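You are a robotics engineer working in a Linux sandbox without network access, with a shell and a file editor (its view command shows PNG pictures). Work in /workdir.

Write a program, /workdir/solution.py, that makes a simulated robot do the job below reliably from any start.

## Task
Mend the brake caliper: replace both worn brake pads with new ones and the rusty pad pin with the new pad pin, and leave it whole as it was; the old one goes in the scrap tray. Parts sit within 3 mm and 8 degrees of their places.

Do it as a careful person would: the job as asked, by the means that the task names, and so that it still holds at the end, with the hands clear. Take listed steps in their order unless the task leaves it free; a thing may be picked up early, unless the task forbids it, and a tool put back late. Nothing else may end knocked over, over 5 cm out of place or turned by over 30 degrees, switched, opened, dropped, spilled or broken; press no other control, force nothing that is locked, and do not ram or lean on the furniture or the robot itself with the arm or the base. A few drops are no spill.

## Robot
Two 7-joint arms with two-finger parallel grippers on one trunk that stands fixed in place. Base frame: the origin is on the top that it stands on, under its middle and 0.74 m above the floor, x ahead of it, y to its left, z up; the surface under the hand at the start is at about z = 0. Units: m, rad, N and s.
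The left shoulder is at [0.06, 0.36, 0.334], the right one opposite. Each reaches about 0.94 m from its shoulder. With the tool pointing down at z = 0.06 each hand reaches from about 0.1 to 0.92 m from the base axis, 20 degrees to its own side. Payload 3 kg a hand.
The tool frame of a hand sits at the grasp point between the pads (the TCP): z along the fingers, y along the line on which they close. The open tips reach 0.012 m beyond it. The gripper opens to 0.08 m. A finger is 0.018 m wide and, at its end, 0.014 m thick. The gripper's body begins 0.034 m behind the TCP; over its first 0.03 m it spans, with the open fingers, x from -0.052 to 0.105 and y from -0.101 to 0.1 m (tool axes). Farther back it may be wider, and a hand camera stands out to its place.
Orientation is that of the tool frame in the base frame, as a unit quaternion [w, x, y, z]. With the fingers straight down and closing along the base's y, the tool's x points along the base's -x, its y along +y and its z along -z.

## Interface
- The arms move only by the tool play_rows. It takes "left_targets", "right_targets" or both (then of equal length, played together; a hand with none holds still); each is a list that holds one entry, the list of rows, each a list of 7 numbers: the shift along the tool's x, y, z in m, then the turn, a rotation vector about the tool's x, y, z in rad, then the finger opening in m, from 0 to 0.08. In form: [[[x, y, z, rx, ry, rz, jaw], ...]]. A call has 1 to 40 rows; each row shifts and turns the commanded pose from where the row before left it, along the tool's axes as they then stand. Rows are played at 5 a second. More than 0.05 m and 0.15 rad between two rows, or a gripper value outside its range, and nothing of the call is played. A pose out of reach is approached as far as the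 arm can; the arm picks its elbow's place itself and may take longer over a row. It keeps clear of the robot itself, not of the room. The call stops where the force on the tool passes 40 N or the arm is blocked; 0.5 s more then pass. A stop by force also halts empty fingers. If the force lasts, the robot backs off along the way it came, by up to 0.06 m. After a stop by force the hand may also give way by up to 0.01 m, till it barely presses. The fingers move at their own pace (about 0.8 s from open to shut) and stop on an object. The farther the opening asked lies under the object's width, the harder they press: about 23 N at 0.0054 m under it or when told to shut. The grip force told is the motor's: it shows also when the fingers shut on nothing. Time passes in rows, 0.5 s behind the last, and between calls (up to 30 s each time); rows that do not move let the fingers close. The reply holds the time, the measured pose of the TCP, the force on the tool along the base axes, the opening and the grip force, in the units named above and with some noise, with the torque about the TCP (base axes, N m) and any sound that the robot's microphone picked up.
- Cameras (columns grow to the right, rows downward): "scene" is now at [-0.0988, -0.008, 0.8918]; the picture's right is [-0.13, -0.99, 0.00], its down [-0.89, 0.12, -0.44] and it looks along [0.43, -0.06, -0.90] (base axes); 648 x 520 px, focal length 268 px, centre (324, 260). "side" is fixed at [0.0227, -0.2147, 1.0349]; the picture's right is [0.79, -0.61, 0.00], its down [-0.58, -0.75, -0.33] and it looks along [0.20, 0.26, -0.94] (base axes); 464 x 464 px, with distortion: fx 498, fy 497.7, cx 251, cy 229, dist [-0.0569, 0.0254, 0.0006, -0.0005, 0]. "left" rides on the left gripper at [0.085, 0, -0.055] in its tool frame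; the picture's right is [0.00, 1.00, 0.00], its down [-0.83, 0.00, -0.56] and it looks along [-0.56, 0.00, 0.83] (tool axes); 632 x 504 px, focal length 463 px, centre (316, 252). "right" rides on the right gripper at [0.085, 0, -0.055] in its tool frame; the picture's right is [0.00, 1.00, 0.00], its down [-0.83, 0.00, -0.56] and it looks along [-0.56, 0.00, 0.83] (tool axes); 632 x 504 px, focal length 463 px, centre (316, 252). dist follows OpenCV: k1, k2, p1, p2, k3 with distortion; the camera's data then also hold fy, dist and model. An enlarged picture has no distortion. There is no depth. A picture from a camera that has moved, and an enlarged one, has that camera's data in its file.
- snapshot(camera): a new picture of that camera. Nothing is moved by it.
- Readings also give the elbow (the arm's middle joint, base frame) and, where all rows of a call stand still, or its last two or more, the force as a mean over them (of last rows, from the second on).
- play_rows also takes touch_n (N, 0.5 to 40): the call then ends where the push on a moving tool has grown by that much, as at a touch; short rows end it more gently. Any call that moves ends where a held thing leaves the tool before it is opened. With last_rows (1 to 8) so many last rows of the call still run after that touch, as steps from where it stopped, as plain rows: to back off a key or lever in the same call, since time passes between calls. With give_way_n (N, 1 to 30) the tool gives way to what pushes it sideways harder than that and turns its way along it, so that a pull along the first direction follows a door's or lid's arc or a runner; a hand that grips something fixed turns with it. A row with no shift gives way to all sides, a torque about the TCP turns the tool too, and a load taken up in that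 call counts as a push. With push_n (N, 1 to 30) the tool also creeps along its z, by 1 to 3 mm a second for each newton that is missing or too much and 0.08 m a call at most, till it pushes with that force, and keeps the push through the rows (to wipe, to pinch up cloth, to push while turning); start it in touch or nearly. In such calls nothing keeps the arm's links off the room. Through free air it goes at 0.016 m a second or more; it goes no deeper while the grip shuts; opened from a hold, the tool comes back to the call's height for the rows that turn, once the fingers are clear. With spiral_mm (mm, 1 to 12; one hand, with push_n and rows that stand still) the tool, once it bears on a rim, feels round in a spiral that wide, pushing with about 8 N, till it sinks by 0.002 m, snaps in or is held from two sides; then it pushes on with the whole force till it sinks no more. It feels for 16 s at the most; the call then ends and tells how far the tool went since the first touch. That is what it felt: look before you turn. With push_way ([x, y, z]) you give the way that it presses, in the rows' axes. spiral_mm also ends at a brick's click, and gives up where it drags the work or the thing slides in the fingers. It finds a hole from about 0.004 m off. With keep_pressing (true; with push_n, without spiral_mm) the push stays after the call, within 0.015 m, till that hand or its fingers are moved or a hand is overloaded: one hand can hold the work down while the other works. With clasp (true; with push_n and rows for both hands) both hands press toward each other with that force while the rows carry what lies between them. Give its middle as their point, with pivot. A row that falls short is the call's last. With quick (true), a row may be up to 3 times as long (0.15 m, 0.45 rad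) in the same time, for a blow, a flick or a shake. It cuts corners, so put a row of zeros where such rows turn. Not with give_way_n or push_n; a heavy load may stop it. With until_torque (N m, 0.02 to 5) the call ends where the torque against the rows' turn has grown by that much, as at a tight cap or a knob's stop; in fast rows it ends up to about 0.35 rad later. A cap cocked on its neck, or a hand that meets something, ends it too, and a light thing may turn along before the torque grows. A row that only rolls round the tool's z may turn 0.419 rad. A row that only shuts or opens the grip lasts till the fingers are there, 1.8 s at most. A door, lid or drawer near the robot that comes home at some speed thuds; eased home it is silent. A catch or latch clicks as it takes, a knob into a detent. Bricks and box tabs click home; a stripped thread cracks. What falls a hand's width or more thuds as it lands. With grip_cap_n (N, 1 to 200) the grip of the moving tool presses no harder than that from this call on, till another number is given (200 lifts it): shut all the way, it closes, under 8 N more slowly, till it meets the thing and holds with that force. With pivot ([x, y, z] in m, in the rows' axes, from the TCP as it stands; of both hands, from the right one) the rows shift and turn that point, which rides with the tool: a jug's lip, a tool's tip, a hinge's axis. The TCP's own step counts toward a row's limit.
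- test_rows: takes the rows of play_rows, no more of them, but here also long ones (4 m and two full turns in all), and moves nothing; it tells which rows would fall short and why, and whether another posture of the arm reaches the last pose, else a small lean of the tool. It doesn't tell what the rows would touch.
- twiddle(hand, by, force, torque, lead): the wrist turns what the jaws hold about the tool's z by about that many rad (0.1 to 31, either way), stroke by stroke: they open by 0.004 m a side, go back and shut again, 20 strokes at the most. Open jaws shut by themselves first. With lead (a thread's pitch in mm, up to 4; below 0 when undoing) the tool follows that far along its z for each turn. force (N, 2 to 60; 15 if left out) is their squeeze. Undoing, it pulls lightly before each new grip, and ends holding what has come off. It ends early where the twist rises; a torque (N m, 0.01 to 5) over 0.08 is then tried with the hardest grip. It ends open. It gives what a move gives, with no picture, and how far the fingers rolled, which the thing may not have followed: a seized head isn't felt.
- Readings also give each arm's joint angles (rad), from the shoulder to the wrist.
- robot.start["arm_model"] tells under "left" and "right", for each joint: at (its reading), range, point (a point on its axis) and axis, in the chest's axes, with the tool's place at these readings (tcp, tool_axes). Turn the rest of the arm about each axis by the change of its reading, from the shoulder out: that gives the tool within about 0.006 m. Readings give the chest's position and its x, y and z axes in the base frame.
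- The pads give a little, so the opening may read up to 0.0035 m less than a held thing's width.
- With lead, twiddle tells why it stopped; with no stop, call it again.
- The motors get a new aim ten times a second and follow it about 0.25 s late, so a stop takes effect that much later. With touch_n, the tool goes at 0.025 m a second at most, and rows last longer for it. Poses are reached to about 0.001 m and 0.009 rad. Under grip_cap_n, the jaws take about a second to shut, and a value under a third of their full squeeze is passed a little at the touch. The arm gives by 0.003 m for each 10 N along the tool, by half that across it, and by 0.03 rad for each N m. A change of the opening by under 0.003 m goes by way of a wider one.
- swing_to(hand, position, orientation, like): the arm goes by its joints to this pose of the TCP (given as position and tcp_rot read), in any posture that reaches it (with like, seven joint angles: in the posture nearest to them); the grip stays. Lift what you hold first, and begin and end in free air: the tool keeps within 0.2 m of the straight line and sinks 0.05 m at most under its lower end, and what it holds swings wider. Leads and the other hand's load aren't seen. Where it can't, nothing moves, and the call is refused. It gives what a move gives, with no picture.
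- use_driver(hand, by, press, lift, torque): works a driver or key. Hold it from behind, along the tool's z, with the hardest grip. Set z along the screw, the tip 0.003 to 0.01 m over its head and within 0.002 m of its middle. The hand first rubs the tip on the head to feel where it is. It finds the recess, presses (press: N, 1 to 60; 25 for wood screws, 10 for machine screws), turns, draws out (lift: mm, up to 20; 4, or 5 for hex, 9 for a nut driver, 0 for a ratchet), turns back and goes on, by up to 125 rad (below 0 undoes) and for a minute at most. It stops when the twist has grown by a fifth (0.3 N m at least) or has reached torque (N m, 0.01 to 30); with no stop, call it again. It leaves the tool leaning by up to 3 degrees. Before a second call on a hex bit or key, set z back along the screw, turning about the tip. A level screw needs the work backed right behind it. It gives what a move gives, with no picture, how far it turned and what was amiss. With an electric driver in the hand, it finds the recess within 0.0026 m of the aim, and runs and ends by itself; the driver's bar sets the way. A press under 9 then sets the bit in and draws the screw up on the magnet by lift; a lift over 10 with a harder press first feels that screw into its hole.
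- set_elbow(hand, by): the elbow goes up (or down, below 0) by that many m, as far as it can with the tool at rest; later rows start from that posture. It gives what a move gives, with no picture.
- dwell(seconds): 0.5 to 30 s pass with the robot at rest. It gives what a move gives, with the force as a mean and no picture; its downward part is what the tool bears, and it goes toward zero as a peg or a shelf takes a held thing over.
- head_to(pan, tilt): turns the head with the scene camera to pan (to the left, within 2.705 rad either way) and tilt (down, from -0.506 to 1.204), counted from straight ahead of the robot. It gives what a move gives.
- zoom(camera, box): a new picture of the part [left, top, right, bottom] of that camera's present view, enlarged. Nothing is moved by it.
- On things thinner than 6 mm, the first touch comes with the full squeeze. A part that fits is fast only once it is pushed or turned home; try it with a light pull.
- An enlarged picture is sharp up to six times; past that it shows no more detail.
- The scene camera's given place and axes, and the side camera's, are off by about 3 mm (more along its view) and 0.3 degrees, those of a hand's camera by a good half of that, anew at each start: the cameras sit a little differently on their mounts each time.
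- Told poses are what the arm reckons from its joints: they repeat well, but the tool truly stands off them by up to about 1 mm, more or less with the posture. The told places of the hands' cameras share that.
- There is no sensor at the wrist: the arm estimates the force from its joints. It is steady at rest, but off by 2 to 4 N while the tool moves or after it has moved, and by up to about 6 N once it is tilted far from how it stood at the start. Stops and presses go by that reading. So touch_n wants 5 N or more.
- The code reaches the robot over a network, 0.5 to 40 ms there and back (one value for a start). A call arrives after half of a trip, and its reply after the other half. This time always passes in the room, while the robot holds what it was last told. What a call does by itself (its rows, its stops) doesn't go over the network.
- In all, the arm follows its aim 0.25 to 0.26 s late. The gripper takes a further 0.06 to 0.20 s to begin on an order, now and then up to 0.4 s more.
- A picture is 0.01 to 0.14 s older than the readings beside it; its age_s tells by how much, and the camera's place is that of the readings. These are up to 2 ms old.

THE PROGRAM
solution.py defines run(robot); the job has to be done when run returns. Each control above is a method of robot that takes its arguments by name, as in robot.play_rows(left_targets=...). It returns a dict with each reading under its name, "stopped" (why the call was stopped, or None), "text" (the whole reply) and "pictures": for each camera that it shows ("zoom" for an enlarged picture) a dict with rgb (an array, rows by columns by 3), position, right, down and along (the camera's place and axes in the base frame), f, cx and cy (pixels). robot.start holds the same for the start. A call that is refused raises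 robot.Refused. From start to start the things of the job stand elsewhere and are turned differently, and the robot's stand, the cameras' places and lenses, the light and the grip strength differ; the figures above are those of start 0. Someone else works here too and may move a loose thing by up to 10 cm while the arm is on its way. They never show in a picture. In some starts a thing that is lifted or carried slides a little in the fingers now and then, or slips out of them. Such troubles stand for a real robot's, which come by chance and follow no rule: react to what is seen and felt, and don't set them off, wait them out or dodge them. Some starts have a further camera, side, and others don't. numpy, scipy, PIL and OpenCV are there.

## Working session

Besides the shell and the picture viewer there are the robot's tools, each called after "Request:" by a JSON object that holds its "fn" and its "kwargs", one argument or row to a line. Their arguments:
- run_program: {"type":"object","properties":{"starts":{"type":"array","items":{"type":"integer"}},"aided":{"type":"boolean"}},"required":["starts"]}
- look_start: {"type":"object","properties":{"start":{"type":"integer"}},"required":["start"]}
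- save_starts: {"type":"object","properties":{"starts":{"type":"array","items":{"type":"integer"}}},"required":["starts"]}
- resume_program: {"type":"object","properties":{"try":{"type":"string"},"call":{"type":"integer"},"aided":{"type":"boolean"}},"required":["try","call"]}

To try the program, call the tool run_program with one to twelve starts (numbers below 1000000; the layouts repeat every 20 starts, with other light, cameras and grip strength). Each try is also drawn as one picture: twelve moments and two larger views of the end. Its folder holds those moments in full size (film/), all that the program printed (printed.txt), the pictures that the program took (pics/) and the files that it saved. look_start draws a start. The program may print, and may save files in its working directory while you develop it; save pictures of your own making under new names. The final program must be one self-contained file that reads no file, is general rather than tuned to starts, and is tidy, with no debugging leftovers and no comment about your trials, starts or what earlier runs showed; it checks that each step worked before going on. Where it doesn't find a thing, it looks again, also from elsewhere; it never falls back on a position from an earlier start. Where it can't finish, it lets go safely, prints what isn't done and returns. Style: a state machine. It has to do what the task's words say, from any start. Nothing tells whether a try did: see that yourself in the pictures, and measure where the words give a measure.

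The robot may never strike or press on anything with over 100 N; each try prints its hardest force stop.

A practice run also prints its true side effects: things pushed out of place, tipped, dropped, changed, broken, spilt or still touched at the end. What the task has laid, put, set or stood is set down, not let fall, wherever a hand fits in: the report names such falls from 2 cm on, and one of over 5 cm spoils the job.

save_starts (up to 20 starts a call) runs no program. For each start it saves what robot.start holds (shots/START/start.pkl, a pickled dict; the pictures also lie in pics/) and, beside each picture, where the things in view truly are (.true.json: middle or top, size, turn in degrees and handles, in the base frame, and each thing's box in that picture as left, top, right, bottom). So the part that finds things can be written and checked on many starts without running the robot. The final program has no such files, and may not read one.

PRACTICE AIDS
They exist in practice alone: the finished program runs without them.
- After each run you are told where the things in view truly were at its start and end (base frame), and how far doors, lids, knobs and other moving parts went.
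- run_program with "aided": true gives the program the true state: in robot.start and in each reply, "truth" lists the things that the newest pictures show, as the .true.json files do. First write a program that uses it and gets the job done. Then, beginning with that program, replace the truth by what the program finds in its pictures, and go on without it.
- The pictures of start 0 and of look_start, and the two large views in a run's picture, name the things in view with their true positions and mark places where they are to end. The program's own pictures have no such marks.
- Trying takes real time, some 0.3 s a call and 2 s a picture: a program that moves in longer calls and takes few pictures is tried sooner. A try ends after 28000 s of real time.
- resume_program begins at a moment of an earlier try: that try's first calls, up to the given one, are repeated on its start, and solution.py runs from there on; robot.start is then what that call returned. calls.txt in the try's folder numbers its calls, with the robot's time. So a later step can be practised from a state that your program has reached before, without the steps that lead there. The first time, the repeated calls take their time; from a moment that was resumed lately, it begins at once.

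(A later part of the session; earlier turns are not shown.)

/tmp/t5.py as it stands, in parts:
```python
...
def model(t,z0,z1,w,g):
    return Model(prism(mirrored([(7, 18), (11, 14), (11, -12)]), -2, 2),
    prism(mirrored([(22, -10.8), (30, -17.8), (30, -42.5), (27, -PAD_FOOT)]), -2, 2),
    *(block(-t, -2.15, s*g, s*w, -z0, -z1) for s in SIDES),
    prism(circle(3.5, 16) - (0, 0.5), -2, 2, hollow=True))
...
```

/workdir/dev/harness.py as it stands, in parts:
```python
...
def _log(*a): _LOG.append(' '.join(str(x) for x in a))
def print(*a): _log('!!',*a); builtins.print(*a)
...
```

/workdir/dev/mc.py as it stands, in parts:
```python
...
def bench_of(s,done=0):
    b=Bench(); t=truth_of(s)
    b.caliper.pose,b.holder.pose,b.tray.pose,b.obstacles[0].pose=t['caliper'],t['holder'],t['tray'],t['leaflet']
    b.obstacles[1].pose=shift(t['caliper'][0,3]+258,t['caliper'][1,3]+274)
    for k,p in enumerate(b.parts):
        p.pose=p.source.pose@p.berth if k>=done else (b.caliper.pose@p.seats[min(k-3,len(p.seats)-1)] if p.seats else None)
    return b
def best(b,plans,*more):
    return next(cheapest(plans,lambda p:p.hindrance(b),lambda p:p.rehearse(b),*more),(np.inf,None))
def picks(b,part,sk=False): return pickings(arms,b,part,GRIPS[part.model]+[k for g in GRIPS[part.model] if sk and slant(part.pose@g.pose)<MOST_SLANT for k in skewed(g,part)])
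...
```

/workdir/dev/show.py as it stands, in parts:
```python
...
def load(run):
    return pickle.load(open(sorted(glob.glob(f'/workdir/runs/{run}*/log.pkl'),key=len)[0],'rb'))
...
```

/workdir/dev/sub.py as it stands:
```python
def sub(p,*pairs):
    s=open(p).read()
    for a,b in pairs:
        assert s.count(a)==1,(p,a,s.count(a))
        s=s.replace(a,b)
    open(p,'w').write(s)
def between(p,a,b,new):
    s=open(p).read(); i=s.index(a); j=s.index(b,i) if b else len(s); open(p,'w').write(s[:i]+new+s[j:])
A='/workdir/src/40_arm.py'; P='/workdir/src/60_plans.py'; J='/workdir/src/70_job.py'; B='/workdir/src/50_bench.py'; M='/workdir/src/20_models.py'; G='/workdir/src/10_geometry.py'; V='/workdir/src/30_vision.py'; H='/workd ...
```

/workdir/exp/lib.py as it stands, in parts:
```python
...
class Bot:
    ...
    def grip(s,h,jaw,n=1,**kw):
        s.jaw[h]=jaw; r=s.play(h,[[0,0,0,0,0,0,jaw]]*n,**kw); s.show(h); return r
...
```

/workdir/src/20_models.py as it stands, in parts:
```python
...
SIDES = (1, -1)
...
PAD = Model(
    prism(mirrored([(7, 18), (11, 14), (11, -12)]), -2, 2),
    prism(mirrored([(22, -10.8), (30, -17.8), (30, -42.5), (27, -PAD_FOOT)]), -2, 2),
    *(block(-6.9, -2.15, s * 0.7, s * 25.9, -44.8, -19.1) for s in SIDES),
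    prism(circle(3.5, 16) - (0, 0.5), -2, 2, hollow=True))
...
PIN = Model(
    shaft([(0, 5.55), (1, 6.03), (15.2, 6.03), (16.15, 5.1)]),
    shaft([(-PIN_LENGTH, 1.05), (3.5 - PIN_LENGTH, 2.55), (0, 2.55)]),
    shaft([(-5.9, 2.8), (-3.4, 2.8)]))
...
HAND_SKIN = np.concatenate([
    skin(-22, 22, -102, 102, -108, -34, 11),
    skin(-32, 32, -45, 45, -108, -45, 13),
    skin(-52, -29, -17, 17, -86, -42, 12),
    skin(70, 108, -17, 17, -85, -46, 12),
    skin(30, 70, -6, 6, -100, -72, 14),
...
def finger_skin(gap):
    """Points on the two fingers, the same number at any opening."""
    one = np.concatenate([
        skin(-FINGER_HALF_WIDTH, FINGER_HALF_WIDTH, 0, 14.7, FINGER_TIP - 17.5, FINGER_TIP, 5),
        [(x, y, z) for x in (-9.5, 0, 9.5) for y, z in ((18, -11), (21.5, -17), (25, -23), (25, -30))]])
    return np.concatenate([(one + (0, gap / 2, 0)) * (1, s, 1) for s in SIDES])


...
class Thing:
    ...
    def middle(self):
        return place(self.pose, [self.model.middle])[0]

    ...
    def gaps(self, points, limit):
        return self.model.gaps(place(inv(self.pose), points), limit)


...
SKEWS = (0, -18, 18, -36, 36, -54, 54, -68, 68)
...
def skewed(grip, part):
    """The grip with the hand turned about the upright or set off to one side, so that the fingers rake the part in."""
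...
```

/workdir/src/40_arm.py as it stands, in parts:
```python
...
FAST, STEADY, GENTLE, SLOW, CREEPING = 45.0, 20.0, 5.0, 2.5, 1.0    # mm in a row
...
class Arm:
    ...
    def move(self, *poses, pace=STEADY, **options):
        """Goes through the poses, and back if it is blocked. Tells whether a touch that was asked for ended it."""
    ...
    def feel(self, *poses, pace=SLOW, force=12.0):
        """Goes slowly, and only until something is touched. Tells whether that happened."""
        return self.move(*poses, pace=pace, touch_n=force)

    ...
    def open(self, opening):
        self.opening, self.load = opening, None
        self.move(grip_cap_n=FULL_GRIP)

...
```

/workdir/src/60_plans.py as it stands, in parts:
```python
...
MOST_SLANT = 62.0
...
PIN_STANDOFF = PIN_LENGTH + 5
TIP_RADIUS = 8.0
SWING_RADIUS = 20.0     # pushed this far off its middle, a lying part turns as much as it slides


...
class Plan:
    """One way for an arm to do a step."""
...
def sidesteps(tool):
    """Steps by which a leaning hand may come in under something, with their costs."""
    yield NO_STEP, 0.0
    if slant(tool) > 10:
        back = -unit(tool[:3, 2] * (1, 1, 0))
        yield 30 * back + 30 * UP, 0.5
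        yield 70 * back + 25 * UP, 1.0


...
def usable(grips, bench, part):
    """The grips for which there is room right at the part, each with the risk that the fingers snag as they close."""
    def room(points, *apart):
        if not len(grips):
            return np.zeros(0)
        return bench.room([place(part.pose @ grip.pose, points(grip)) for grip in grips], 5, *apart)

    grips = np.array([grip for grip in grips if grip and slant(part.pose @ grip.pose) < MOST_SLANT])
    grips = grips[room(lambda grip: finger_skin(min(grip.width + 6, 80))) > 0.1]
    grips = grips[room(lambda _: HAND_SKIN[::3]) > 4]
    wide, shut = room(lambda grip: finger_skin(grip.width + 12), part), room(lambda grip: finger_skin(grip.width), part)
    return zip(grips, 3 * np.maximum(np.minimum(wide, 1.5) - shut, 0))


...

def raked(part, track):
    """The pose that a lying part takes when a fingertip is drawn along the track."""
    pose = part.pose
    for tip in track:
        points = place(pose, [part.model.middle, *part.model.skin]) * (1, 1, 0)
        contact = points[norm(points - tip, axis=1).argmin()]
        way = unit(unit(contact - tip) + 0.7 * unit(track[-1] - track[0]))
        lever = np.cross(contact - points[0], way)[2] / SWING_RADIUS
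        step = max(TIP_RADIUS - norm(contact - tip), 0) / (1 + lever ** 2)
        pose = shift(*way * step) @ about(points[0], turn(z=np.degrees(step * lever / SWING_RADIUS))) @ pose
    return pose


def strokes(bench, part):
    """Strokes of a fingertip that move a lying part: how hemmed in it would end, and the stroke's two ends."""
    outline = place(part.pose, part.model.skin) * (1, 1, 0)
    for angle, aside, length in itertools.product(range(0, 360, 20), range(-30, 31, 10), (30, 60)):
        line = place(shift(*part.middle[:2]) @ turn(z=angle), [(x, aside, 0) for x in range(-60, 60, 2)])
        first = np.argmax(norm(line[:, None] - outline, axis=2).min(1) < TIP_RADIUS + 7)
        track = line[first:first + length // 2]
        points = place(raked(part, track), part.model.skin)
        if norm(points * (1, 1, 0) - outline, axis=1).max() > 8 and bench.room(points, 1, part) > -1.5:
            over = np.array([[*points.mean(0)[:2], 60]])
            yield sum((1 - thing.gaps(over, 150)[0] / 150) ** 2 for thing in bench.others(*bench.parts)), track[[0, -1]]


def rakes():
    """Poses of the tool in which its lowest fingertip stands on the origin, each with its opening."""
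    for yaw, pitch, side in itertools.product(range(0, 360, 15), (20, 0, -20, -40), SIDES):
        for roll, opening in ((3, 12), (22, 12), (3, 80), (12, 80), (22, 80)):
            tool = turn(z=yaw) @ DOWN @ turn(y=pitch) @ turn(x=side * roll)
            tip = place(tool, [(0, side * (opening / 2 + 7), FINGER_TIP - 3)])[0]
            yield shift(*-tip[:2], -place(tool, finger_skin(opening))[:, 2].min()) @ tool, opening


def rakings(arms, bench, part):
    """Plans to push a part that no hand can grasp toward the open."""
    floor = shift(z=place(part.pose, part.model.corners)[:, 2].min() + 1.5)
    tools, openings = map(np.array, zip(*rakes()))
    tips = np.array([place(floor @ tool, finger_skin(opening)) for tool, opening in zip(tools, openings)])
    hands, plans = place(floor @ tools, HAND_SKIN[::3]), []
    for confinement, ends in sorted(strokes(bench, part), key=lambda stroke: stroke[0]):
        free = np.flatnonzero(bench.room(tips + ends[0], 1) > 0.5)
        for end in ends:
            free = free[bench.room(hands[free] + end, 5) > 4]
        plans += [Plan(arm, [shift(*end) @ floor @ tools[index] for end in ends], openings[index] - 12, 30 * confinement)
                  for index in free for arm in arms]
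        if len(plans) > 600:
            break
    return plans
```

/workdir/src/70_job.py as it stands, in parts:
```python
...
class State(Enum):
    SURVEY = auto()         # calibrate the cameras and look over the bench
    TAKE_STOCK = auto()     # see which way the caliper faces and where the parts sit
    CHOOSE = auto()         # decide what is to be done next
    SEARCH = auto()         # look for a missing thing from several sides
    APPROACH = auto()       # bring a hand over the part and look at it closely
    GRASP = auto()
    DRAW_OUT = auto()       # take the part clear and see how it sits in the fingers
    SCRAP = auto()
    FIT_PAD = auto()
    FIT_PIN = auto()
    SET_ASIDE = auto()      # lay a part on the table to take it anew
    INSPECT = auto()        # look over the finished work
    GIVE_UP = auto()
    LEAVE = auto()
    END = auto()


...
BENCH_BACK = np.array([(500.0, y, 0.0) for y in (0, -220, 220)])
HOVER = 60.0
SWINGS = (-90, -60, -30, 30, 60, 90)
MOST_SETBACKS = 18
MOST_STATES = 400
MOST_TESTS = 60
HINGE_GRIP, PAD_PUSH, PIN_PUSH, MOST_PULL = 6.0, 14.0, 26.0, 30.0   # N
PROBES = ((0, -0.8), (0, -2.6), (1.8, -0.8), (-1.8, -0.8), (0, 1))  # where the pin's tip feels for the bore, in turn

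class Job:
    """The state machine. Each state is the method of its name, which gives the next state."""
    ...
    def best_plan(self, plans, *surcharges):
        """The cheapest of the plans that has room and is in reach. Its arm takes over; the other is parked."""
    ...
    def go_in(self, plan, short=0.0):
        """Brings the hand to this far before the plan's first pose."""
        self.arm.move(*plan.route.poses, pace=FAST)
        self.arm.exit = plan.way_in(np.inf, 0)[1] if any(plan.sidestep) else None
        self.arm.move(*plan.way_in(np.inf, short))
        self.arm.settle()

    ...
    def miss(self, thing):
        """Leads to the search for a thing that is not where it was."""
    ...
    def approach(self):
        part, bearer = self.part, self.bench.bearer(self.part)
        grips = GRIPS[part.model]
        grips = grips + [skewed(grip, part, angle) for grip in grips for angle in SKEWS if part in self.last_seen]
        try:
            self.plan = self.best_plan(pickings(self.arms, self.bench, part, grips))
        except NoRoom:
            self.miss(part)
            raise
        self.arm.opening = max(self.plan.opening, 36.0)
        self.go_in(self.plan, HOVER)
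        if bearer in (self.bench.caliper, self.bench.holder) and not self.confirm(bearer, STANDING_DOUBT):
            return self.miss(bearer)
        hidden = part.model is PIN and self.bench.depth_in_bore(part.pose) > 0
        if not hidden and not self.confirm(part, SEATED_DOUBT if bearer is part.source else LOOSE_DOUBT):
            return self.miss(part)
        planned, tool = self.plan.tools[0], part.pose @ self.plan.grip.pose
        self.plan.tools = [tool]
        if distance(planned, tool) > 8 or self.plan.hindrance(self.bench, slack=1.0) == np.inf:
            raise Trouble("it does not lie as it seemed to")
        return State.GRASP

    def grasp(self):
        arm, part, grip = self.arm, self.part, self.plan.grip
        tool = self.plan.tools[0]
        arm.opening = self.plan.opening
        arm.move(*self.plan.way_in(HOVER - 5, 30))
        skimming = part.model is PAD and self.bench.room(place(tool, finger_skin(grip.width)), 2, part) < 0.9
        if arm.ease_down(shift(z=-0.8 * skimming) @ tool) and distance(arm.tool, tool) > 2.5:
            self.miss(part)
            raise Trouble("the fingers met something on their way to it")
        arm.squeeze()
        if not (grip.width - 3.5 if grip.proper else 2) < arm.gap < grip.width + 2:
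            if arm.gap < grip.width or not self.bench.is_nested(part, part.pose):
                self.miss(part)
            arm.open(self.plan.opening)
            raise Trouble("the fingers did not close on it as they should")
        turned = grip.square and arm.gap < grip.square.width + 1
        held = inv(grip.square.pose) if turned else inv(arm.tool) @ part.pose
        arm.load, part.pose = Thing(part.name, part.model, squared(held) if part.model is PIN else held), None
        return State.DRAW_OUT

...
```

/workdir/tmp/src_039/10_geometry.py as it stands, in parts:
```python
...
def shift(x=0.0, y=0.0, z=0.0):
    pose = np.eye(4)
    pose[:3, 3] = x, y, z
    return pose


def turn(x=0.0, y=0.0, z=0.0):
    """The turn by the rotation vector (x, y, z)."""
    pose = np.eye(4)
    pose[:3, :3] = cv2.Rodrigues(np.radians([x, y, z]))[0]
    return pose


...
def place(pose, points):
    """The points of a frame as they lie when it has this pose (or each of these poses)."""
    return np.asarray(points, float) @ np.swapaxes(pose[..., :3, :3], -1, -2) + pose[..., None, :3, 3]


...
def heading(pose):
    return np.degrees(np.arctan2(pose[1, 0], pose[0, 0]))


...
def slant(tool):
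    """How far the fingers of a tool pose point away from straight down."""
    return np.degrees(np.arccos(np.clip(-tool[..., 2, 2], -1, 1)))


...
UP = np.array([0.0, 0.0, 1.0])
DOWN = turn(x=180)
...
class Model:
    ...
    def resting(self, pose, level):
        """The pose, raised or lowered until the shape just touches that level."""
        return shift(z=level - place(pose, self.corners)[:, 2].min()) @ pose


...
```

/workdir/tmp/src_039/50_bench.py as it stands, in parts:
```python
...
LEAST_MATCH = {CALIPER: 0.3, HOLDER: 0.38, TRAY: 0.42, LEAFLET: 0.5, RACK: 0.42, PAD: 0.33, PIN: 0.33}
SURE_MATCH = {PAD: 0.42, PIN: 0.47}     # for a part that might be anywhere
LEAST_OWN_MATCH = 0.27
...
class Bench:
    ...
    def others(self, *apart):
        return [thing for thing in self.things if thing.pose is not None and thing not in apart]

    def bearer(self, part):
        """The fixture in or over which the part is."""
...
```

```bash
cd /workdir/dev && cat mc.py && python3 - <<'EOF'
from sub import *
sub(P,("""TIP_RADIUS = 8.0
SWING_RADIUS = 20.0     # pushed this far off its middle, a lying part turns as much as it slides
""","""PRESS_MARKS = {PAD: ((0, 0, 11), (0, 0, -30), (0, 21, -38), (0, -21, -38), (0, 21, -24), (0, -21, -24)),
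               PIN: ((11, 0, 0), (-18, 0, 0), (-38, 0, 0))}
"""))
between(P,"def raked(part, track):",None,'''def strokes(bench, part):
    """Strokes by which a fingertip may drag a lying part: how hemmed in it would end, and the stroke's two ends."""
    points = place(part.pose, part.model.skin)
    angles = (0, 20, -20, 180, 160, -160) if part.model is PIN else range(0, 360, 20)   # aside, a pin only rolls
    for angle, length in itertools.product(angles, (30, 60)):
        way = length * turn(z=heading(part.pose) + angle)[:3, 0]
        if bench.room([points + share * way for share in (0.25, 0.5, 0.75, 1)], 1, part).min() > -1.5:
            over = [(part.middle + way) * (1, 1, 0) + 60 * UP]
            confinement = sum((1 - thing.gaps(over, 150)[0] / 150) ** 2 for thing in bench.others(*bench.parts))
            for mark in place(part.pose, PRESS_MARKS[part.model]):
                start = np.append(mark[:2], points[:, 2].max() + 2)
                yield confinement, (start, start + way)


def presses():
    """Poses of the tool in which its lowest fingertip stands on the origin, each with its opening."""
    for yaw, pitch, side in itertools.product(range(0, 360, 15), (20, 0, -20, -40), SIDES):
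        for roll, opening in ((3, 12), (22, 12), (3, 80), (12, 80), (22, 80)):
            tool = turn(z=yaw) @ DOWN @ turn(y=pitch) @ turn(x=side * roll)
            points = place(tool, finger_skin(opening))
            lowest = points[:, 2].min()
            yield shift(*-points[points[:, 2] < lowest + 1.5, :2].mean(0), -lowest) @ tool, opening


def draggings(arms, bench, part):
    """Plans to press a fingertip on a part that no hand can grasp, and to drag it toward the open."""
    tools, openings = map(np.array, zip(*presses()))
    tips = np.array([place(tool, finger_skin(opening)) for tool, opening in zip(tools, openings)])
    hands, plans = place(tools, HAND_SKIN[::3]), []
    for confinement, ends in sorted(strokes(bench, part), key=lambda stroke: stroke[0]):
        free = np.flatnonzero(bench.room(tips + ends[0], 1) > 0.5)
        for end in ends:
            free = free[bench.room(hands[free] + end, 5) > 4]
        plans += [Plan(arm, [shift(*end) @ tools[index] for end in ends], openings[index] - 12, 30 * confinement)
                  for index in free for arm in arms]
        if len(plans) > 600:
            break
    return plans
''')
sub(J,("""        grips = grips + [skewed(grip, part, angle) for grip in grips for angle in SKEWS if part in self.last_seen]
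""","""        if part in self.last_seen:
            grips = grips + [other for grip in grips if slant(part.pose @ grip.pose) < MOST_SLANT
                             for other in skewed(grip, part)]
"""))
sub(P,("if grip and slant","if slant"))
EOF
cd /workdir; tail -50 src/60_plans.py | head -12; cat > dev/rake.py <<'EOF'
exec(open('/workdir/dev/mc.py').read())
kind=sys.argv[1]; rng=np.random.default_rng(0)
for s,pose,c,_ in pickle.load(open(f'/workdir/dev/map_{kind}.pkl','rb')):
    if c<np.inf: continue
    B=b=bench_of(s,5 if kind=='pin' else 4); part=b.parts[5 if kind=='pin' else 4]; part.pose=pose; txt=[]; t=time.time()
    for k in range(4):
        c,p=best(b,picks(b,part,True))
        txt.append(str(place(inv(b.caliper.pose),[part.middle])[0,:2].round().astype(int)))
        if p: txt.append('OK %.0f'%c); break
        plans=draggings(arms,b,part); pose=part.pose; part.pose=None
        c,p=best(b,plans); part.pose=pose
        if not p: txt.append(f'NO DRAG {len(plans)} {len(list(strokes(b,part)))} {part.middle.round()}'); break
        q=shift(*(p.tools[1]-p.tools[0])[:3,3])@pose
        for level in (0,8,11.6):
            r=part.model.resting(q,level+.05)
            if b.room(place(r,part.model.skin),3,part)>-.2: q=r; break
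        part.pose=q
    if k or not p: print(s,*txt,f'{time.time()-t:.0f}s',flush=True)
EOF
dev/mk.sh; (timeout 550 python3 dev/rake.py pin > /tmp/pin.txt 2>&1 & timeout 550 python3 dev/rake.py pad > /tmp/pad.txt 2>&1; wait); cat /tmp/pin.txt; echo; cat /tmp/pad.txt
```

```text
exec(open('/workdir/dev/show.py').read().split("if __name__")[0])
class R: start=pickle.load(open('/workdir/shots/0/start.pkl','rb'))
arms=[Arm(R,'right'),Arm(R,'left')]
for a in arms: a.aim=a.ready; a.parked=True
def bench_of(s,done=0):
    b=Bench(); t=truth_of(s)
    b.caliper.pose,b.holder.pose,b.tray.pose,b.obstacles[0].pose=t['caliper'],t['holder'],t['tray'],t['leaflet']
    b.obstacles[1].pose=shift(t['caliper'][0,3]+258,t['caliper'][1,3]+274)
    for k,p in enumerate(b.parts):
        p.pose=p.source.pose@p.berth if k>=done else (b.caliper.pose@p.seats[min(k-3,len(p.seats)-1)] if p.seats else None)
    return b
def best(b,plans,*more):
    return next(cheapest(plans,lambda p:p.hindrance(b),lambda p:p.rehearse(b),*more),(np.inf,None))
def picks(b,part,sk=False): return pickings(arms,b,part,GRIPS[part.model]+[k for g in GRIPS[part.model] if sk and slant(part.pose@g.pose)<MOST_SLANT for k in skewed(g,part)])
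def desc(c,p): return 'NONE' if p is None else f'{p.arm.side[0]}{c:.1f}/s{slant(p.tools[0]):.0f}'+f'w{p.width:.0f}'+('+' if p.onward else '')+f'/k{p.strain(B,p.route):.1f}'*('B' in globals())
def why(b,p,label=''):
    tools=np.array([p.tools[-1], *(backed(p.tools[0], back, p.sidestep) for back in (0, 12, 30, 60, 100, 150, 210, 290))])
    def worst(pts,lim):
        pts=np.array(pts); n=pts.shape[1]; pts=pts.reshape(-1,3)
        r=[(t.model.gaps(place(inv(t.pose),pts),lim),t.name) for t in b.others()]+[(pts[:,2],'    table'),(PARKED_ARM.gaps(place(inv(p.arm.neighbour.pose),pts),lim),'    neigh')]
        g,nm=min(r,key=lambda x:x[0].min()); i=g.argmin()
        return f'{g.min():.0f} {nm[4:12]}@{i//n}.{i%n} {pts[i].round()}'
    h=p.arm.linkage.follow(READY_ANGLES,[p.arm.ready]+p.arm.route(p.arm.ready,p.visit()[0],300)+p.visit())
    print(label,p.arm.side[0],f'c{p.cost:.1f} h{p.hindrance(b):.1f} slant {slant(p.tools[0]):.0f} z',p.tools[0][:3,2],f'roll {p.arm.posture(p.tools[0])[1]:.0f}','F',worst(place(tools,finger_skin(p.width+6)),5),'H',worst(place(tools,HAND_SKIN),20),'B',None if h is None else (worst([p.arm.linkage.bones(q) for q in h],90),np.abs(h[:,None]-p.arm.linkage.limits).min((0,1))))
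def bench_at(d):
    b=Bench()
    for t,p in zip(b.things,d['bench']): t.pose=p
    return b
    cost, _ = next(ranking, (REGRIP_COST + 5, None))
    part.pose = None
    return max(cost - (17 if part.model is PAD else 7), 0)


def tray_spots(tray, model):
    """Spots in the tray; those that leave the most room for the other parts cost least."""
    best = (34, 0) if model is PIN else (24, 38)
    for x, y in itertools.product((-best[0], 0, best[0]), (-38, 0, 38)):
        yield tray.pose @ shift(x, y, TRAY_FLOOR), norm(np.abs((x, y)) - best) / 15


15 [ 17 -45] NO DRAG 0 33 [187.   5.  13.] 45s
18 [-18  57] NO DRAG 68 27 [295.  12.  13.] 34s
5 [ 23 -24] NO DRAG 54 21 [206.  -6.  13.] 26s
16 [47 -5] [ 35 -32] NO DRAG 628 27 [245. -66.  13.] 51s
14 [  17 -108] [  22 -168] OK 44 64s
17 [ 111 -139] [ 167 -161] OK 49 47s
8 [-45   3] [-66  59] OK 45 52s
18 [-37 118] [ 19 139] OK 43 52s
11 [-10 -33] NO DRAG 0 24 [256.  79.  13.] 25s
8 [ 13 -42] NO DRAG 0 36 [241.  58.  13.] 35s
15 [-33 -31] NO DRAG 166 24 [213.  49.  13.] 21s
6 [ 75 -29] [ 67 -58] [  72 -118] OK 40 35s

6 [-30 -47] [ -16 -105] OK 40 91s
14 [ 102 -131] [  53 -166] OK 51 52s
18 [-50 130] [-99  96] OK 45 75s
3 [ 71 -64] [ 70 -94] [ 71 -64] [ 70 -94] 217s
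14 [  69 -132] [  23 -170] OK 50 64s
9 [-27 103] [-83  81] OK 39 45s
```

```bash
cd /workdir && ls dev runs 2>/dev/null | head -120 | tr '\n' ' '; echo; cat dev/harness.py dev/mk.sh dev/x_drop.py; head -c 600 dev/x_state_b.py; echo; ls
```

```text
dev: a.py aside.py common.py cross.pkl cross.py ev.sh harness.py hue.pkl hue.py hue2.py hunteval.py huntset.py lg.sh loadeval.py map.py map_pad.pkl map_pin.pkl mc.py mk.sh multi.sh o1.png out.png out1.png ov.pkl pinfit.py pinfit2.py q.py q2.py q3.py q4.py rack.py rake.py roll.py show.py sub.py t1.py t2.py t3.py t4.py t5.py t6.py t7.py unused.py wedge.pkl wedge.py wedge2.py x_drag.py x_drop.py x_exp.py x_kin.py x_park.py x_pinshots.py x_state_a.py x_state_b.py x_up.py  runs: 002_start0 003_start18 004_start12 005_start15 006_start10 006_start13 006_start16 006_start19 006_start2 006_start3 006_start5 006_start8 007_start19 008_start0 008_start1 008_start2 008_start3 008_start4 008_start5 008_start6 008_start7 008_start8 008_start9 009_start10 009_start11 009_start12 009_start13 009_start14 009_start15 009_start16 009_start17 009_start18 009_start19 010_start2 011_start2 012_start2 013_start2 014_start2 015_start2 016_start0 016_start1 016_start10 016_start11 016_start2 016_start3 016_start7 016_start8 017_start0 017_start1 017_start11 017_start6 018_start11 019_start0 019_start1 019_start11 019_start6 020_start1 020_start12 020_start14 020_start4 020_start5 020_start9 


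# ======================= development harness =======================
import pickle, time, traceback, builtins
np.set_printoptions(precision=1, suppress=True, linewidth=220)
_LOG=[]; _PICS=[]; _FITS=[]; _ST={'t':0,'truth':None,'calls':0}
_NAMES={id(v):k for k,v in dict(PAD=PAD,PIN=PIN,CALIPER=CALIPER,HOLDER=HOLDER,TRAY=TRAY,LEAFLET=LEAFLET,RACK=RACK).items()}
def _log(*a): _LOG.append(' '.join(str(x) for x in a))
def print(*a): _log('!!',*a); builtins.print(*a)
def _six(a,b): return np.r_[(inv(a)@b)[:3,3],rotation_between(a,b)]
_picture=Arm.picture
def _pic(self,*a,**k):
    p=_picture(self,*a,**k); p.index=len(_PICS)
    job=_ST['job']
    _PICS.append(dict(jpg=cv2.imencode('.png',p.rgb,[cv2.IMWRITE_PNG_COMPRESSION,1])[1],f=p.focal,cx=p.centre[0]+.5,cy=p.centre[1]+.5,white=self.white,pose=p.pose,tool=self.tool,gap=self.gap,side=self.side,tag=_ST.get('state'),truth=_ST['truth'],
        load=self.load and (_NAMES[id(self.load.model)],self.load.pose),bench=[None if t.pose is None else t.pose.copy() for t in job.bench.things]))
    return p
Arm.picture=_pic
_fit=fit
def fit(model,pose,picture,doubt,hiders=()):
    s=_fit(model,pose,picture,doubt,hiders); pictures=[picture]
    _FITS.append((_NAMES.get(id(model),'fingers'),[p.index for p in pictures],pose,s.pose,s.match,s.in_view,s.weight,doubt))
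    return s
def _true(part):
    t=_ST['truth'] or []; t=t if isinstance(t,list) else t.get('things',[])
    k=[w for w in ('rusty','worn','new pad','new pin') if w in part.name][0]; k={'new pad':'new brake','new pin':'new pad pin'}.get(k,k)
    return ' true '+str([[round(1000*c) for c in x['centre']] for x in t if k in x['name']])
def _wrap(cls,name,label):
    f=getattr(cls,name)
    def g(self,*a,**k):
        n=len(_FITS); t=time.process_time(); r=f(self,*a,**k)
        fs=[x for x in _FITS[n:] if (r and x[3] is r[0].pose if name=='hunt_part' else x[1]==_FITS[-1][1])]
        if fs:
            b=max(fs,key=lambda x:x[6]); _log('   ',name,label(self,a),b[0],'->',bool(r),f'w {b[6]:.2f} m {b[4]:.2f} v {b[5]:.2f} pic',b[1],'d',_six(b[2],b[3]),'at',b[3][:3,3],f'cpu {time.process_time()-t:.1f}')
        else: _log('   ',name,label(self,a),'->',bool(r))
        return r
    setattr(cls,name,g)
for _n in ('confirm','hunt_fixture','hunt_part'):
    if hasattr(Bench,_n): _wrap(Bench,_n,lambda s,a:a[0].name)
_wrap(Job,'find_part',lambda s,a:a[0].name+_true(a[0])); _wrap(Job,'see_load',lambda s,a:str(_six(DOWN,s.arm.load.pose))); _wrap(Arm,'calibrate',lambda s,a:s.side)
_best=Job.best_plan
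def _bp(self,plans,*sur):
    t=time.process_time(); n=_ST.get('tests',0)
    try: p=_best(self,plans,*sur)
    except NoRoom: _log('    no plan; tests',_ST.get('tests',0)-n,f'cpu {time.process_time()-t:.1f}'); raise
    T=p.tools[-1]; _log('    plan',p.arm.side,f'cost {p.cost:.1f}+{p.hindrance(self.bench):.1f} at',T[:3,3],f'head {heading(T):.0f} slant {slant(T):.0f} roll {p.arm.posture(T)[1]:.0f} strain {p.strain(self.bench,p.route):.1f} route {p.route.cost:.1f} step {norm(p.sidestep):.0f}','grip',p.grip and (p.grip.width,p.grip.cost,p.grip.proper),'onward',bool(p.onward),'tests',_ST.get('tests',0)-n,f'cpu {time.process_time()-t:.1f}')
    return p
Job.best_plan=_bp
def _state(name):
    f=getattr(Job,name)
    def g(self):
        _ST['state']=name
        if name!='choose': _log(f"[{_ST['t']:.0f}s call {_ST['calls']}]",name.upper(),self.part.name)
        return f(self)
    setattr(Job,name,g)
for _s in State:
    if _s is not State.END: _state(_s.name.lower())
_after=Job.after_trouble
def _at(self,state,trouble):
    if not isinstance(trouble,Trouble): print('UNEXPECTED Error',traceback.format_exc())
    return _after(self,state,trouble)
Job.after_trouble=_at
class _Robot:
    def __init__(s,r):
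        s.r=r; s.start=dict(r.start); s.Refused=r.Refused; s.start['pictures']=dict(s.start.get('pictures') or {})
        for h in ('left','right'):
            if h not in s.start['pictures']: s.start['pictures'][h]=r.snapshot(camera=h)['pictures'][h]
    def __getattr__(s,n):
        f=getattr(s.r,n)
        def g(**k):
            _ST['calls']+=1
            if _ST['calls']>1100: raise KeyboardInterrupt('too many calls')
            if n=='play_rows' and _INJECT:
                r=_inject(s,k)
                if r is not None: return r
            r=f(**k)
            if r.get('truth'): _ST['truth']=r['truth']
            if n=='test_rows':
                _ST['tests']=_ST.get('tests',0)+1
                if 'fall short' in r['text']: _log('       x',r['text'][:170].replace('\n',' '))
            if n=='swing_to':
                d=np.array(r[k['hand']+'_joint angles'])-k['like']
                if np.abs(d).max()>0.25 or r['stopped']: _log('       swing',k['hand'],k['like'][0],'off',d,r['stopped'])
            if n=='play_rows':
                _ST['t']=r['t']; h='left' if 'left_targets' in k else 'right'
                x=[l for l in r['text'].split('\n') if not l.startswith(('t:','left_','right_','chest','head','right joints','left joints','stops so far'))]
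                F=np.array(r[h+'_contact_force'])
                if x or norm(F)>6.5 or 'touch_n' in k or ('grip_cap_n' in k and _ST.get('state') not in ('draw_out','survey')):
                    _log('      ',h[0],r['t'],{a:b for a,b in k.items() if 'targets' not in a},'p',np.array(r[h+'_position'])*1000,'F',F,'gap',round(r[h+'_finger_gap']*1000,1),r[h+'_grasp_force'],[y[:150] if 'as much as' not in y else 'TOUCH' for y in x])
            return r
        return g
_INJECT=None
def run(robot):
    job=_ST['job']=Job(_Robot(robot))
    if '_prepare' in globals(): _prepare(job,robot)
    try: job.run()
    except BaseException: print(traceback.format_exc())
    open('log.txt','w').write('\n'.join(_LOG)+'\n'); pickle.dump((_PICS,_FITS),open('log.pkl','wb'))
#!/bin/sh
cd /workdir && cat src/*.py dev/harness.py "$@" > solution.py && python3 -c "import solution"
# drops injected for stress tests
_INJECT=True
_DR={}
def _prepare(job,robot):
    seed=int(robot.start['pictures']['left']['rgb'].astype(np.int64).sum())//20000+int(1e4*robot.start['left_position'][0])
    rng=np.random.default_rng(seed)
    for k in rng.choice(6,_NDROPS,replace=False,p=_PROB):
        _DR[job.bench.parts[k]]=dict(at=rng.uniform(25,130) if rng.random()<.5 else rng.uniform(130,600),done=0.0)
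def _inject(s,k):
    job=_ST['job']; d=_DR.get(job.part)
    if not d or not job.arm.load or 'touch_n' in k or 'grip_cap_n' in k: return None
    key=[a for a in k if 'targets' in a][0]; rows=k[key][0]
    for i,row in enumerate(rows):
        d['done']+=1000*norm(row[:3])
        if d['done']>d['at']:
            del _DR[job.part]
            s.r.play_rows(**{key:[rows[:i+1]]})
            s.r.play_rows(**{key:[[[0]*6+[min(job.arm.gap/1000+.005,.08)]]]})
            r=s.r.play_rows(**{key:[[[0]*7]]})
            _log('   DROP at',np.array(r[key[:-8]+'_position'])*1000,r[key[:-8]+'_finger_gap'])
            return r
_NDROPS=3; _PROB=np.array([2,1,1,2,2,2])/10
_BENCH=[[[1.0, 0.0, 0.0, 0.0], [0.0, 1.0, 0.0, 0.0], [0.0, 0.0, 1.0, 0.0], [0.0, 0.0, 0.0, 1.0]], [[-0.11147258494666823, 0.9937609697120734, 0.003605257581300291, 356.0496964875357], [-0.9937658979920787, -0.11146513733971666, -0.0022052541430117633, -141.63282045189408], [-0.0017896349641762976, -0.003828607417559493, 0.9999910694460911, 5.864408691211559], [0.0, 0.0, 0.0, 1.0]], [[0.9999749215228708, -0.0058820427562678, 0.003944350179942452, 491.8429995409001], [0.005863011632241451, 0.99997119961482, 0.004819235986982737, 236.5512174771713], [-0.003972583533265929, -0.004795989356896654, 
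dev
exp
pics
runs
shots
solution.py
src
start0
tmp
tools
```

```bash
cd /workdir/dev && python3 - <<'EOF'
from sub import *
sub(J,("""    GRASP = auto()
""","""    DRAG = auto()           # slide a fallen part out of a spot where it cannot be grasped
    GRASP = auto()
"""),
("""HINGE_GRIP, PAD_PUSH, PIN_PUSH, MOST_PULL = 6.0, 14.0, 26.0, 30.0   # N
""","""HINGE_GRIP, DRAG_PUSH, PAD_PUSH, PIN_PUSH, MOST_PULL = 6.0, 8.0, 14.0, 26.0, 30.0   # N
"""),
("""        except NoRoom:
            self.miss(part)
            raise
""","""        except NoRoom:
            if part in self.last_seen and part.middle[2] < LYING_HEIGHT:
                return State.DRAG
            self.miss(part)
            raise
"""),
("""HOVER = 60.0
""","""HOVER = 60.0
LYING_HEIGHT = 25.0
"""),
("""    def grasp(self):
""","""    def drag(self):
        plans = draggings(self.arms, self.bench, self.part)
        self.miss(self.part)
        plan = self.best_plan(plans)
        arm, (start, end) = self.arm, plan.tools
        arm.opening = plan.opening
        self.go_in(plan, 10)
        arm.feel(shift(z=-12) @ start, pace=CREEPING, force=DRAG_PUSH)
        arm.move(end @ inv(start) @ arm.aim, pace=SLOW, push_n=DRAG_PUSH, push_way=(-start[2, :3]).tolist())
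        arm.aim = arm.tool
        return State.SEARCH

    def grasp(self):
"""))
sub(B,("SURE_MATCH = {PAD: 0.42, PIN: 0.47}     # for a part that might be anywhere","SURE_MATCH = {PAD: 0.42, PIN: 0.43}     # for a part that might be anywhere"))
EOF
cd /workdir; cat > dev/x_forcedrag.py <<'EOF'
_FD={}
_appr=Job.approach
def _ap(self):
    p=self.part
    if p in self.last_seen and p.middle[2]<25 and _FD.get(p,0)<2 and self.bench.bearer(p) is not self.bench.tray:
        _FD[p]=_FD.get(p,0)+1; _log('   FORCED DRAG from',p.middle,round(heading(p.pose)))
        return State.DRAG
    return _appr(self)
Job.approach=_ap
_drag=Job.drag
def _dg(self):
    r=_drag(self); t=self.attempt.tools; _log('   DRAGGED by',(t[1]-t[0])[:3,3],'opening',self.attempt.opening,'ended',self.arm.tool[:3,3]-t[1][:3,3]); return r
Job.drag=_dg
_NDROPS=2
EOF
dev/mk.sh dev/x_drop.py dev/x_forcedrag.py; grep -n "SURE_MATCH" src/*.py; cat dev/lg.sh dev/ev.sh
```

```text
src/50_bench.py:6:SURE_MATCH = {PAD: 0.42, PIN: 0.43}     # for a part that might be anywhere
src/50_bench.py:191:            needed = LEAST_MATCH if self.is_nested(part, sighting.pose) else SURE_MATCH
src/50_bench.py:219:            if any(each.weight > SURE_MATCH[part.model] + 0.12 for each in found):
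src/70_job.py:148:        if max(sighting.weight for sighting in sightings) < SURE_MATCH[load.model]:
#!/bin/sh
# lg.sh run 'from-pattern' nlines
sed -n "/$2/,\$p" /workdir/runs/$1/log.txt | head -${3:-40} | sed -e 's/np.float64//g; s/the holder of the new parts //; s/the caliper //; s/the scrap tray //; s/way \[0. 0. 1.\] //; s/grip None onward False //; s/  */ /g; s/\[ /[/g; s/{.grip_cap_n.: 200.0}/G/; s/-> //; s/ cpu 0\.[01]$//' | cut -c1-${4:-200}
#!/bin/sh
# ev.sh RUN [n]: the events of a run
grep -E "DROP|!!|find_part|SET_ASIDE|Error" /workdir/runs/$1/log.txt | sed -e 's/np.float64//g; s/  */ /g; s/ d \[[^]]*\]//; s/the //g; s/find_part //; s/-> //' | cut -c1-170 | head -${2:-30}
```

Request:
{"fn": "run_program", "kwargs": {
  "starts": [1,4,9,13,16,18]
}}

```text
start 1: the program ran to its end; ended at 344 s after 275 calls; force stops 0; side effects: none; picture: runs/045_start1/film.png
truly, at the start (base frame, m): new brake pad middle [0.185, -0.202, 0.044], turned -71.0 degrees; new brake pad middle [0.169, -0.154, 0.044], turned -71.0 degrees; new pad pin middle [0.118, -0.199, 0.027], turned 54.0 degrees; worn brake pad middle [0.283, -0.097, 0.168], turned -105.0 degrees; worn brake pad middle [0.287, -0.083, 0.168], turned 75.0 degrees; rusty pad pin middle [0.283, -0.096, 0.181], turned -105.0 degrees; scrap tray top [0.319, 0.064, 0.004], turned -88.0 degrees; brake leaflet middle [0.566, -0.204, 0.133], turned -102.0 degrees; scrap tray middle [0.319, 0.064, 0.015], turned -88.0 degrees
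truly, at the end (base frame, m): new brake pad middle [0.287, -0.083, 0.168], turned 75.0 degrees; new brake pad middle [0.283, -0.097, 0.168], turned -105.0 degrees; new pad pin middle [0.283, -0.096, 0.181], turned -23.0 degrees; worn brake pad middle [0.282, 0.036, 0.009], turned 91.0 degrees; worn brake pad middle [0.358, 0.04, 0.009], turned 92.0 degrees; rusty pad pin middle [0.318, 0.098, 0.009], turned 18.0 degrees; scrap tray top [0.319, 0.064, 0.004], turned -88.0 degrees
Done: the new pads and the new pin are in the caliper, the old ones in the scrap tray.

start 4: the program ran to its end; ended at 661 s after 509 calls; force stops 1, the hardest at 45 N; side effects: none; picture: runs/045_start4/film.png
truly, at the start (base frame, m): new brake pad middle [0.269, -0.255, 0.044], turned -124.0 degrees; new brake pad middle [0.297, -0.213, 0.044], turned -124.0 degrees; new pad pin middle [0.23, -0.2, 0.027], turned 1.0 degrees; worn brake pad middle [0.283, -0.047, 0.168], turned -105.0 degrees; worn brake pad middle [0.287, -0.033, 0.168], turned 75.0 degrees; rusty pad pin middle [0.283, -0.046, 0.181], turned -105.0 degrees; scrap tray top [0.234, 0.148, 0.004], turned -74.0 degrees; brake leaflet middle [0.496, -0.126, 0.133], turned -92.0 degrees
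truly, at the end (base frame, m): new brake pad middle [0.283, -0.046, 0.168], turned -105.0 degrees; new brake pad middle [0.287, -0.034, 0.168], turned 75.0 degrees; new pad pin middle [0.283, -0.046, 0.181], turned -29.0 degrees; worn brake pad middle [0.304, 0.158, 0.009], turned 117.0 degrees; worn brake pad middle [0.234, 0.125, 0.009], turned 18.0 degrees; rusty pad pin middle [0.246, 0.193, 0.009], turned -64.0 degrees; scrap tray top [0.26, 0.164, 0.004], turned -64.0 degrees
SCRAP, the rusty pin: it slipped out of the fingers
APPROACH, the rusty pin: it does not lie as it seemed to
APPROACH, the rusty pin: the right arm was stopped: stopped in row 30 (right hand): the force on the tool passed its limit at 45 N (the readings are from after the stop); the commanded pose is now the measured one
FIT_PAD, the first new pad: it slipped out of the fingers
Done: the new pads and the new pin are in the caliper, the old ones in the scrap tray.

start 9: the program ran to its end; ended at 877 s after 744 calls; force stops 0; side effects: brake old was dropped, not set down; picture: runs/045_start9/film.png
truly, at the start (base frame, m): new brake pad middle [0.215, -0.123, 0.044], turned -105.0 degrees; new brake pad middle [0.228, -0.075, 0.044], turned -105.0 degrees; new pad pin middle [0.16, -0.084, 0.027], turned 26.0 degrees; worn brake pad middle [0.283, 0.053, 0.168], turned -105.0 degrees; worn brake pad middle [0.287, 0.067, 0.168], turned 75.0 degrees; rusty pad pin middle [0.283, 0.054, 0.181], turned -105.0 degrees; scrap tray top [0.166, 0.194, 0.004], turned -72.0 degrees; brake leaflet middle [0.531, -0.029, 0.133], turned -103.0 degrees
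truly, at the end (base frame, m): new brake pad middle [0.283, 0.053, 0.168], turned -105.0 degrees; new brake pad middle [0.286, 0.067, 0.168], turned 75.0 degrees; new pad pin middle [0.283, 0.054, 0.181], turned -18.0 degrees; worn brake pad middle [0.137, 0.157, 0.009], turned 109.0 degrees; worn brake pad middle [0.222, 0.18, 0.009], turned -14.0 degrees; rusty pad pin middle [0.15, 0.225, 0.009], turned -47.0 degrees; scrap tray top [0.166, 0.194, 0.004], turned -72.0 degrees
SCRAP, the second worn pad: it slipped out of the fingers
FIT_PIN, the new pin: it slipped out of the fingers
DRAG, the new pin: the left arm came to its limit
SEARCH, the new pin: the left arm came to its limit
DRAG, the new pin: the left arm came to its limit
SET_ASIDE, the new pin: it has slid in the fingers
SET_ASIDE, the new pin: it has slid in the fingers
Done: the new pads and the new pin are in the caliper, the old ones in the scrap tray.

start 13: the program ran to its end; ended at 432 s after 345 calls; force stops 0; side effects: brake old was dropped, not set down; picture: runs/045_start13/film.png
truly, at the start (base frame, m): new brake pad middle [0.348, -0.205, 0.044], turned -68.0 degrees; new brake pad middle [0.329, -0.159, 0.044], turned -68.0 degrees; new pad pin middle [0.281, -0.206, 0.027], turned 59.0 degrees; worn brake pad middle [0.283, -0.047, 0.168], turned -105.0 degrees; worn brake pad middle [0.287, -0.033, 0.168], turned 75.0 degrees; rusty pad pin middle [0.283, -0.046, 0.181], turned -105.0 degrees; scrap tray top [0.295, 0.118, 0.004], turned -86.0 degrees; brake leaflet middle [0.555, -0.061, 0.133], turned -97.0 degrees; pad holder middle [0.315, -0.191, 0.014], turned -68.0 degrees
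truly, at the end (base frame, m): new brake pad middle [0.287, -0.033, 0.168], turned 75.0 degrees; new brake pad middle [0.283, -0.047, 0.168], turned -105.0 degrees; new pad pin middle [0.283, -0.046, 0.181], turned -141.0 degrees; worn brake pad middle [0.335, 0.097, 0.009], turned 6.0 degrees; worn brake pad middle [0.295, 0.088, 0.011], turned 180.0 degrees; rusty pad pin middle [0.293, 0.152, 0.009], turned 76.0 degrees; scrap tray top [0.295, 0.118, 0.004], turned -86.0 degrees
SCRAP, the first worn pad: it has slid in the fingers
SCRAP, the second worn pad: it slipped out of the fingers
DRAW_OUT, the second new pad: it slipped out of the fingers
Done: the new pads and the new pin are in the caliper, the old ones in the scrap tray.

start 16: the program ran to its end; ended at 582 s after 414 calls; force stops 0; side effects: brake old was dropped, not set down; picture: runs/045_start16/film.png
truly, at the start (base frame, m): new brake pad middle [0.379, -0.218, 0.044], turned -89.0 degrees; new brake pad middle [0.378, -0.168, 0.044], turned -89.0 degrees; new pad pin middle [0.316, -0.195, 0.027], turned 36.0 degrees; worn brake pad middle [0.283, -0.047, 0.168], turned -105.0 degrees; worn brake pad middle [0.287, -0.033, 0.168], turned 75.0 degrees; rusty pad pin middle [0.283, -0.046, 0.181], turned -105.0 degrees; scrap tray top [0.237, 0.163, 0.004], turned -64.0 degrees; brake leaflet middle [0.596, -0.07, 0.133], turned -85.0 degrees
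truly, at the end (base frame, m): new brake pad middle [0.284, -0.046, 0.168], turned -105.0 degrees; new brake pad middle [0.286, -0.033, 0.168], turned 75.0 degrees; new pad pin middle [0.283, -0.046, 0.181], turned -162.0 degrees; worn brake pad middle [0.275, 0.148, 0.009], turned -78.0 degrees; worn brake pad middle [0.212, 0.125, 0.009], turned 8.0 degrees; rusty pad pin middle [0.221, 0.194, 0.009], turned 116.0 degrees; scrap tray top [0.237, 0.163, 0.004], turned -64.0 degrees
DRAW_OUT, the rusty pin: it slipped out of the fingers
DRAG, the rusty pin: the left arm came to its limit
SEARCH, the rusty pin: the left arm came to its limit
DRAG, the rusty pin: the left arm came to its limit
SCRAP, the first worn pad: it slipped out of the fingers
Done: the new pads and the new pin are in the caliper, the old ones in the scrap tray.

start 18: the program ran to its end; ended at 661 s after 443 calls; force stops 0; side effects: none; picture: runs/045_start18/film.png
truly, at the start (base frame, m): new brake pad middle [0.269, -0.214, 0.044], turned -112.0 degrees; new brake pad middle [0.288, -0.168, 0.044], turned -112.0 degrees; new pad pin middle [0.219, -0.169, 0.027], turned 13.0 degrees; worn brake pad middle [0.233, 0.003, 0.168], turned -105.0 degrees; worn brake pad middle [0.237, 0.017, 0.168], turned 75.0 degrees; rusty pad pin middle [0.233, 0.004, 0.181], turned -105.0 degrees; scrap tray top [0.166, 0.183, 0.004], turned -90.0 degrees; brake leaflet middle [0.497, -0.055, 0.133], turned -87.0 degrees; pad holder middle [0.255, -0.182, 0.014], turned -112.0 degrees
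truly, at the end (base frame, m): new brake pad middle [0.234, 0.004, 0.168], turned -105.0 degrees; new brake pad middle [0.237, 0.016, 0.168], turned 75.0 degrees; new pad pin middle [0.233, 0.004, 0.181], turned 165.0 degrees; worn brake pad middle [0.203, 0.156, 0.009], turned 90.0 degrees; worn brake pad middle [0.127, 0.156, 0.009], turned 92.0 degrees; rusty pad pin middle [0.163, 0.216, 0.009], turned -15.0 degrees; scrap tray top [0.166, 0.183, 0.004], turned -90.0 degrees
DRAW_OUT, the new pin: it slipped out of the fingers
DRAW_OUT, the new pin: it slipped out of the fingers
Done: the new pads and the new pin are in the caliper, the old ones in the scrap tray.
```

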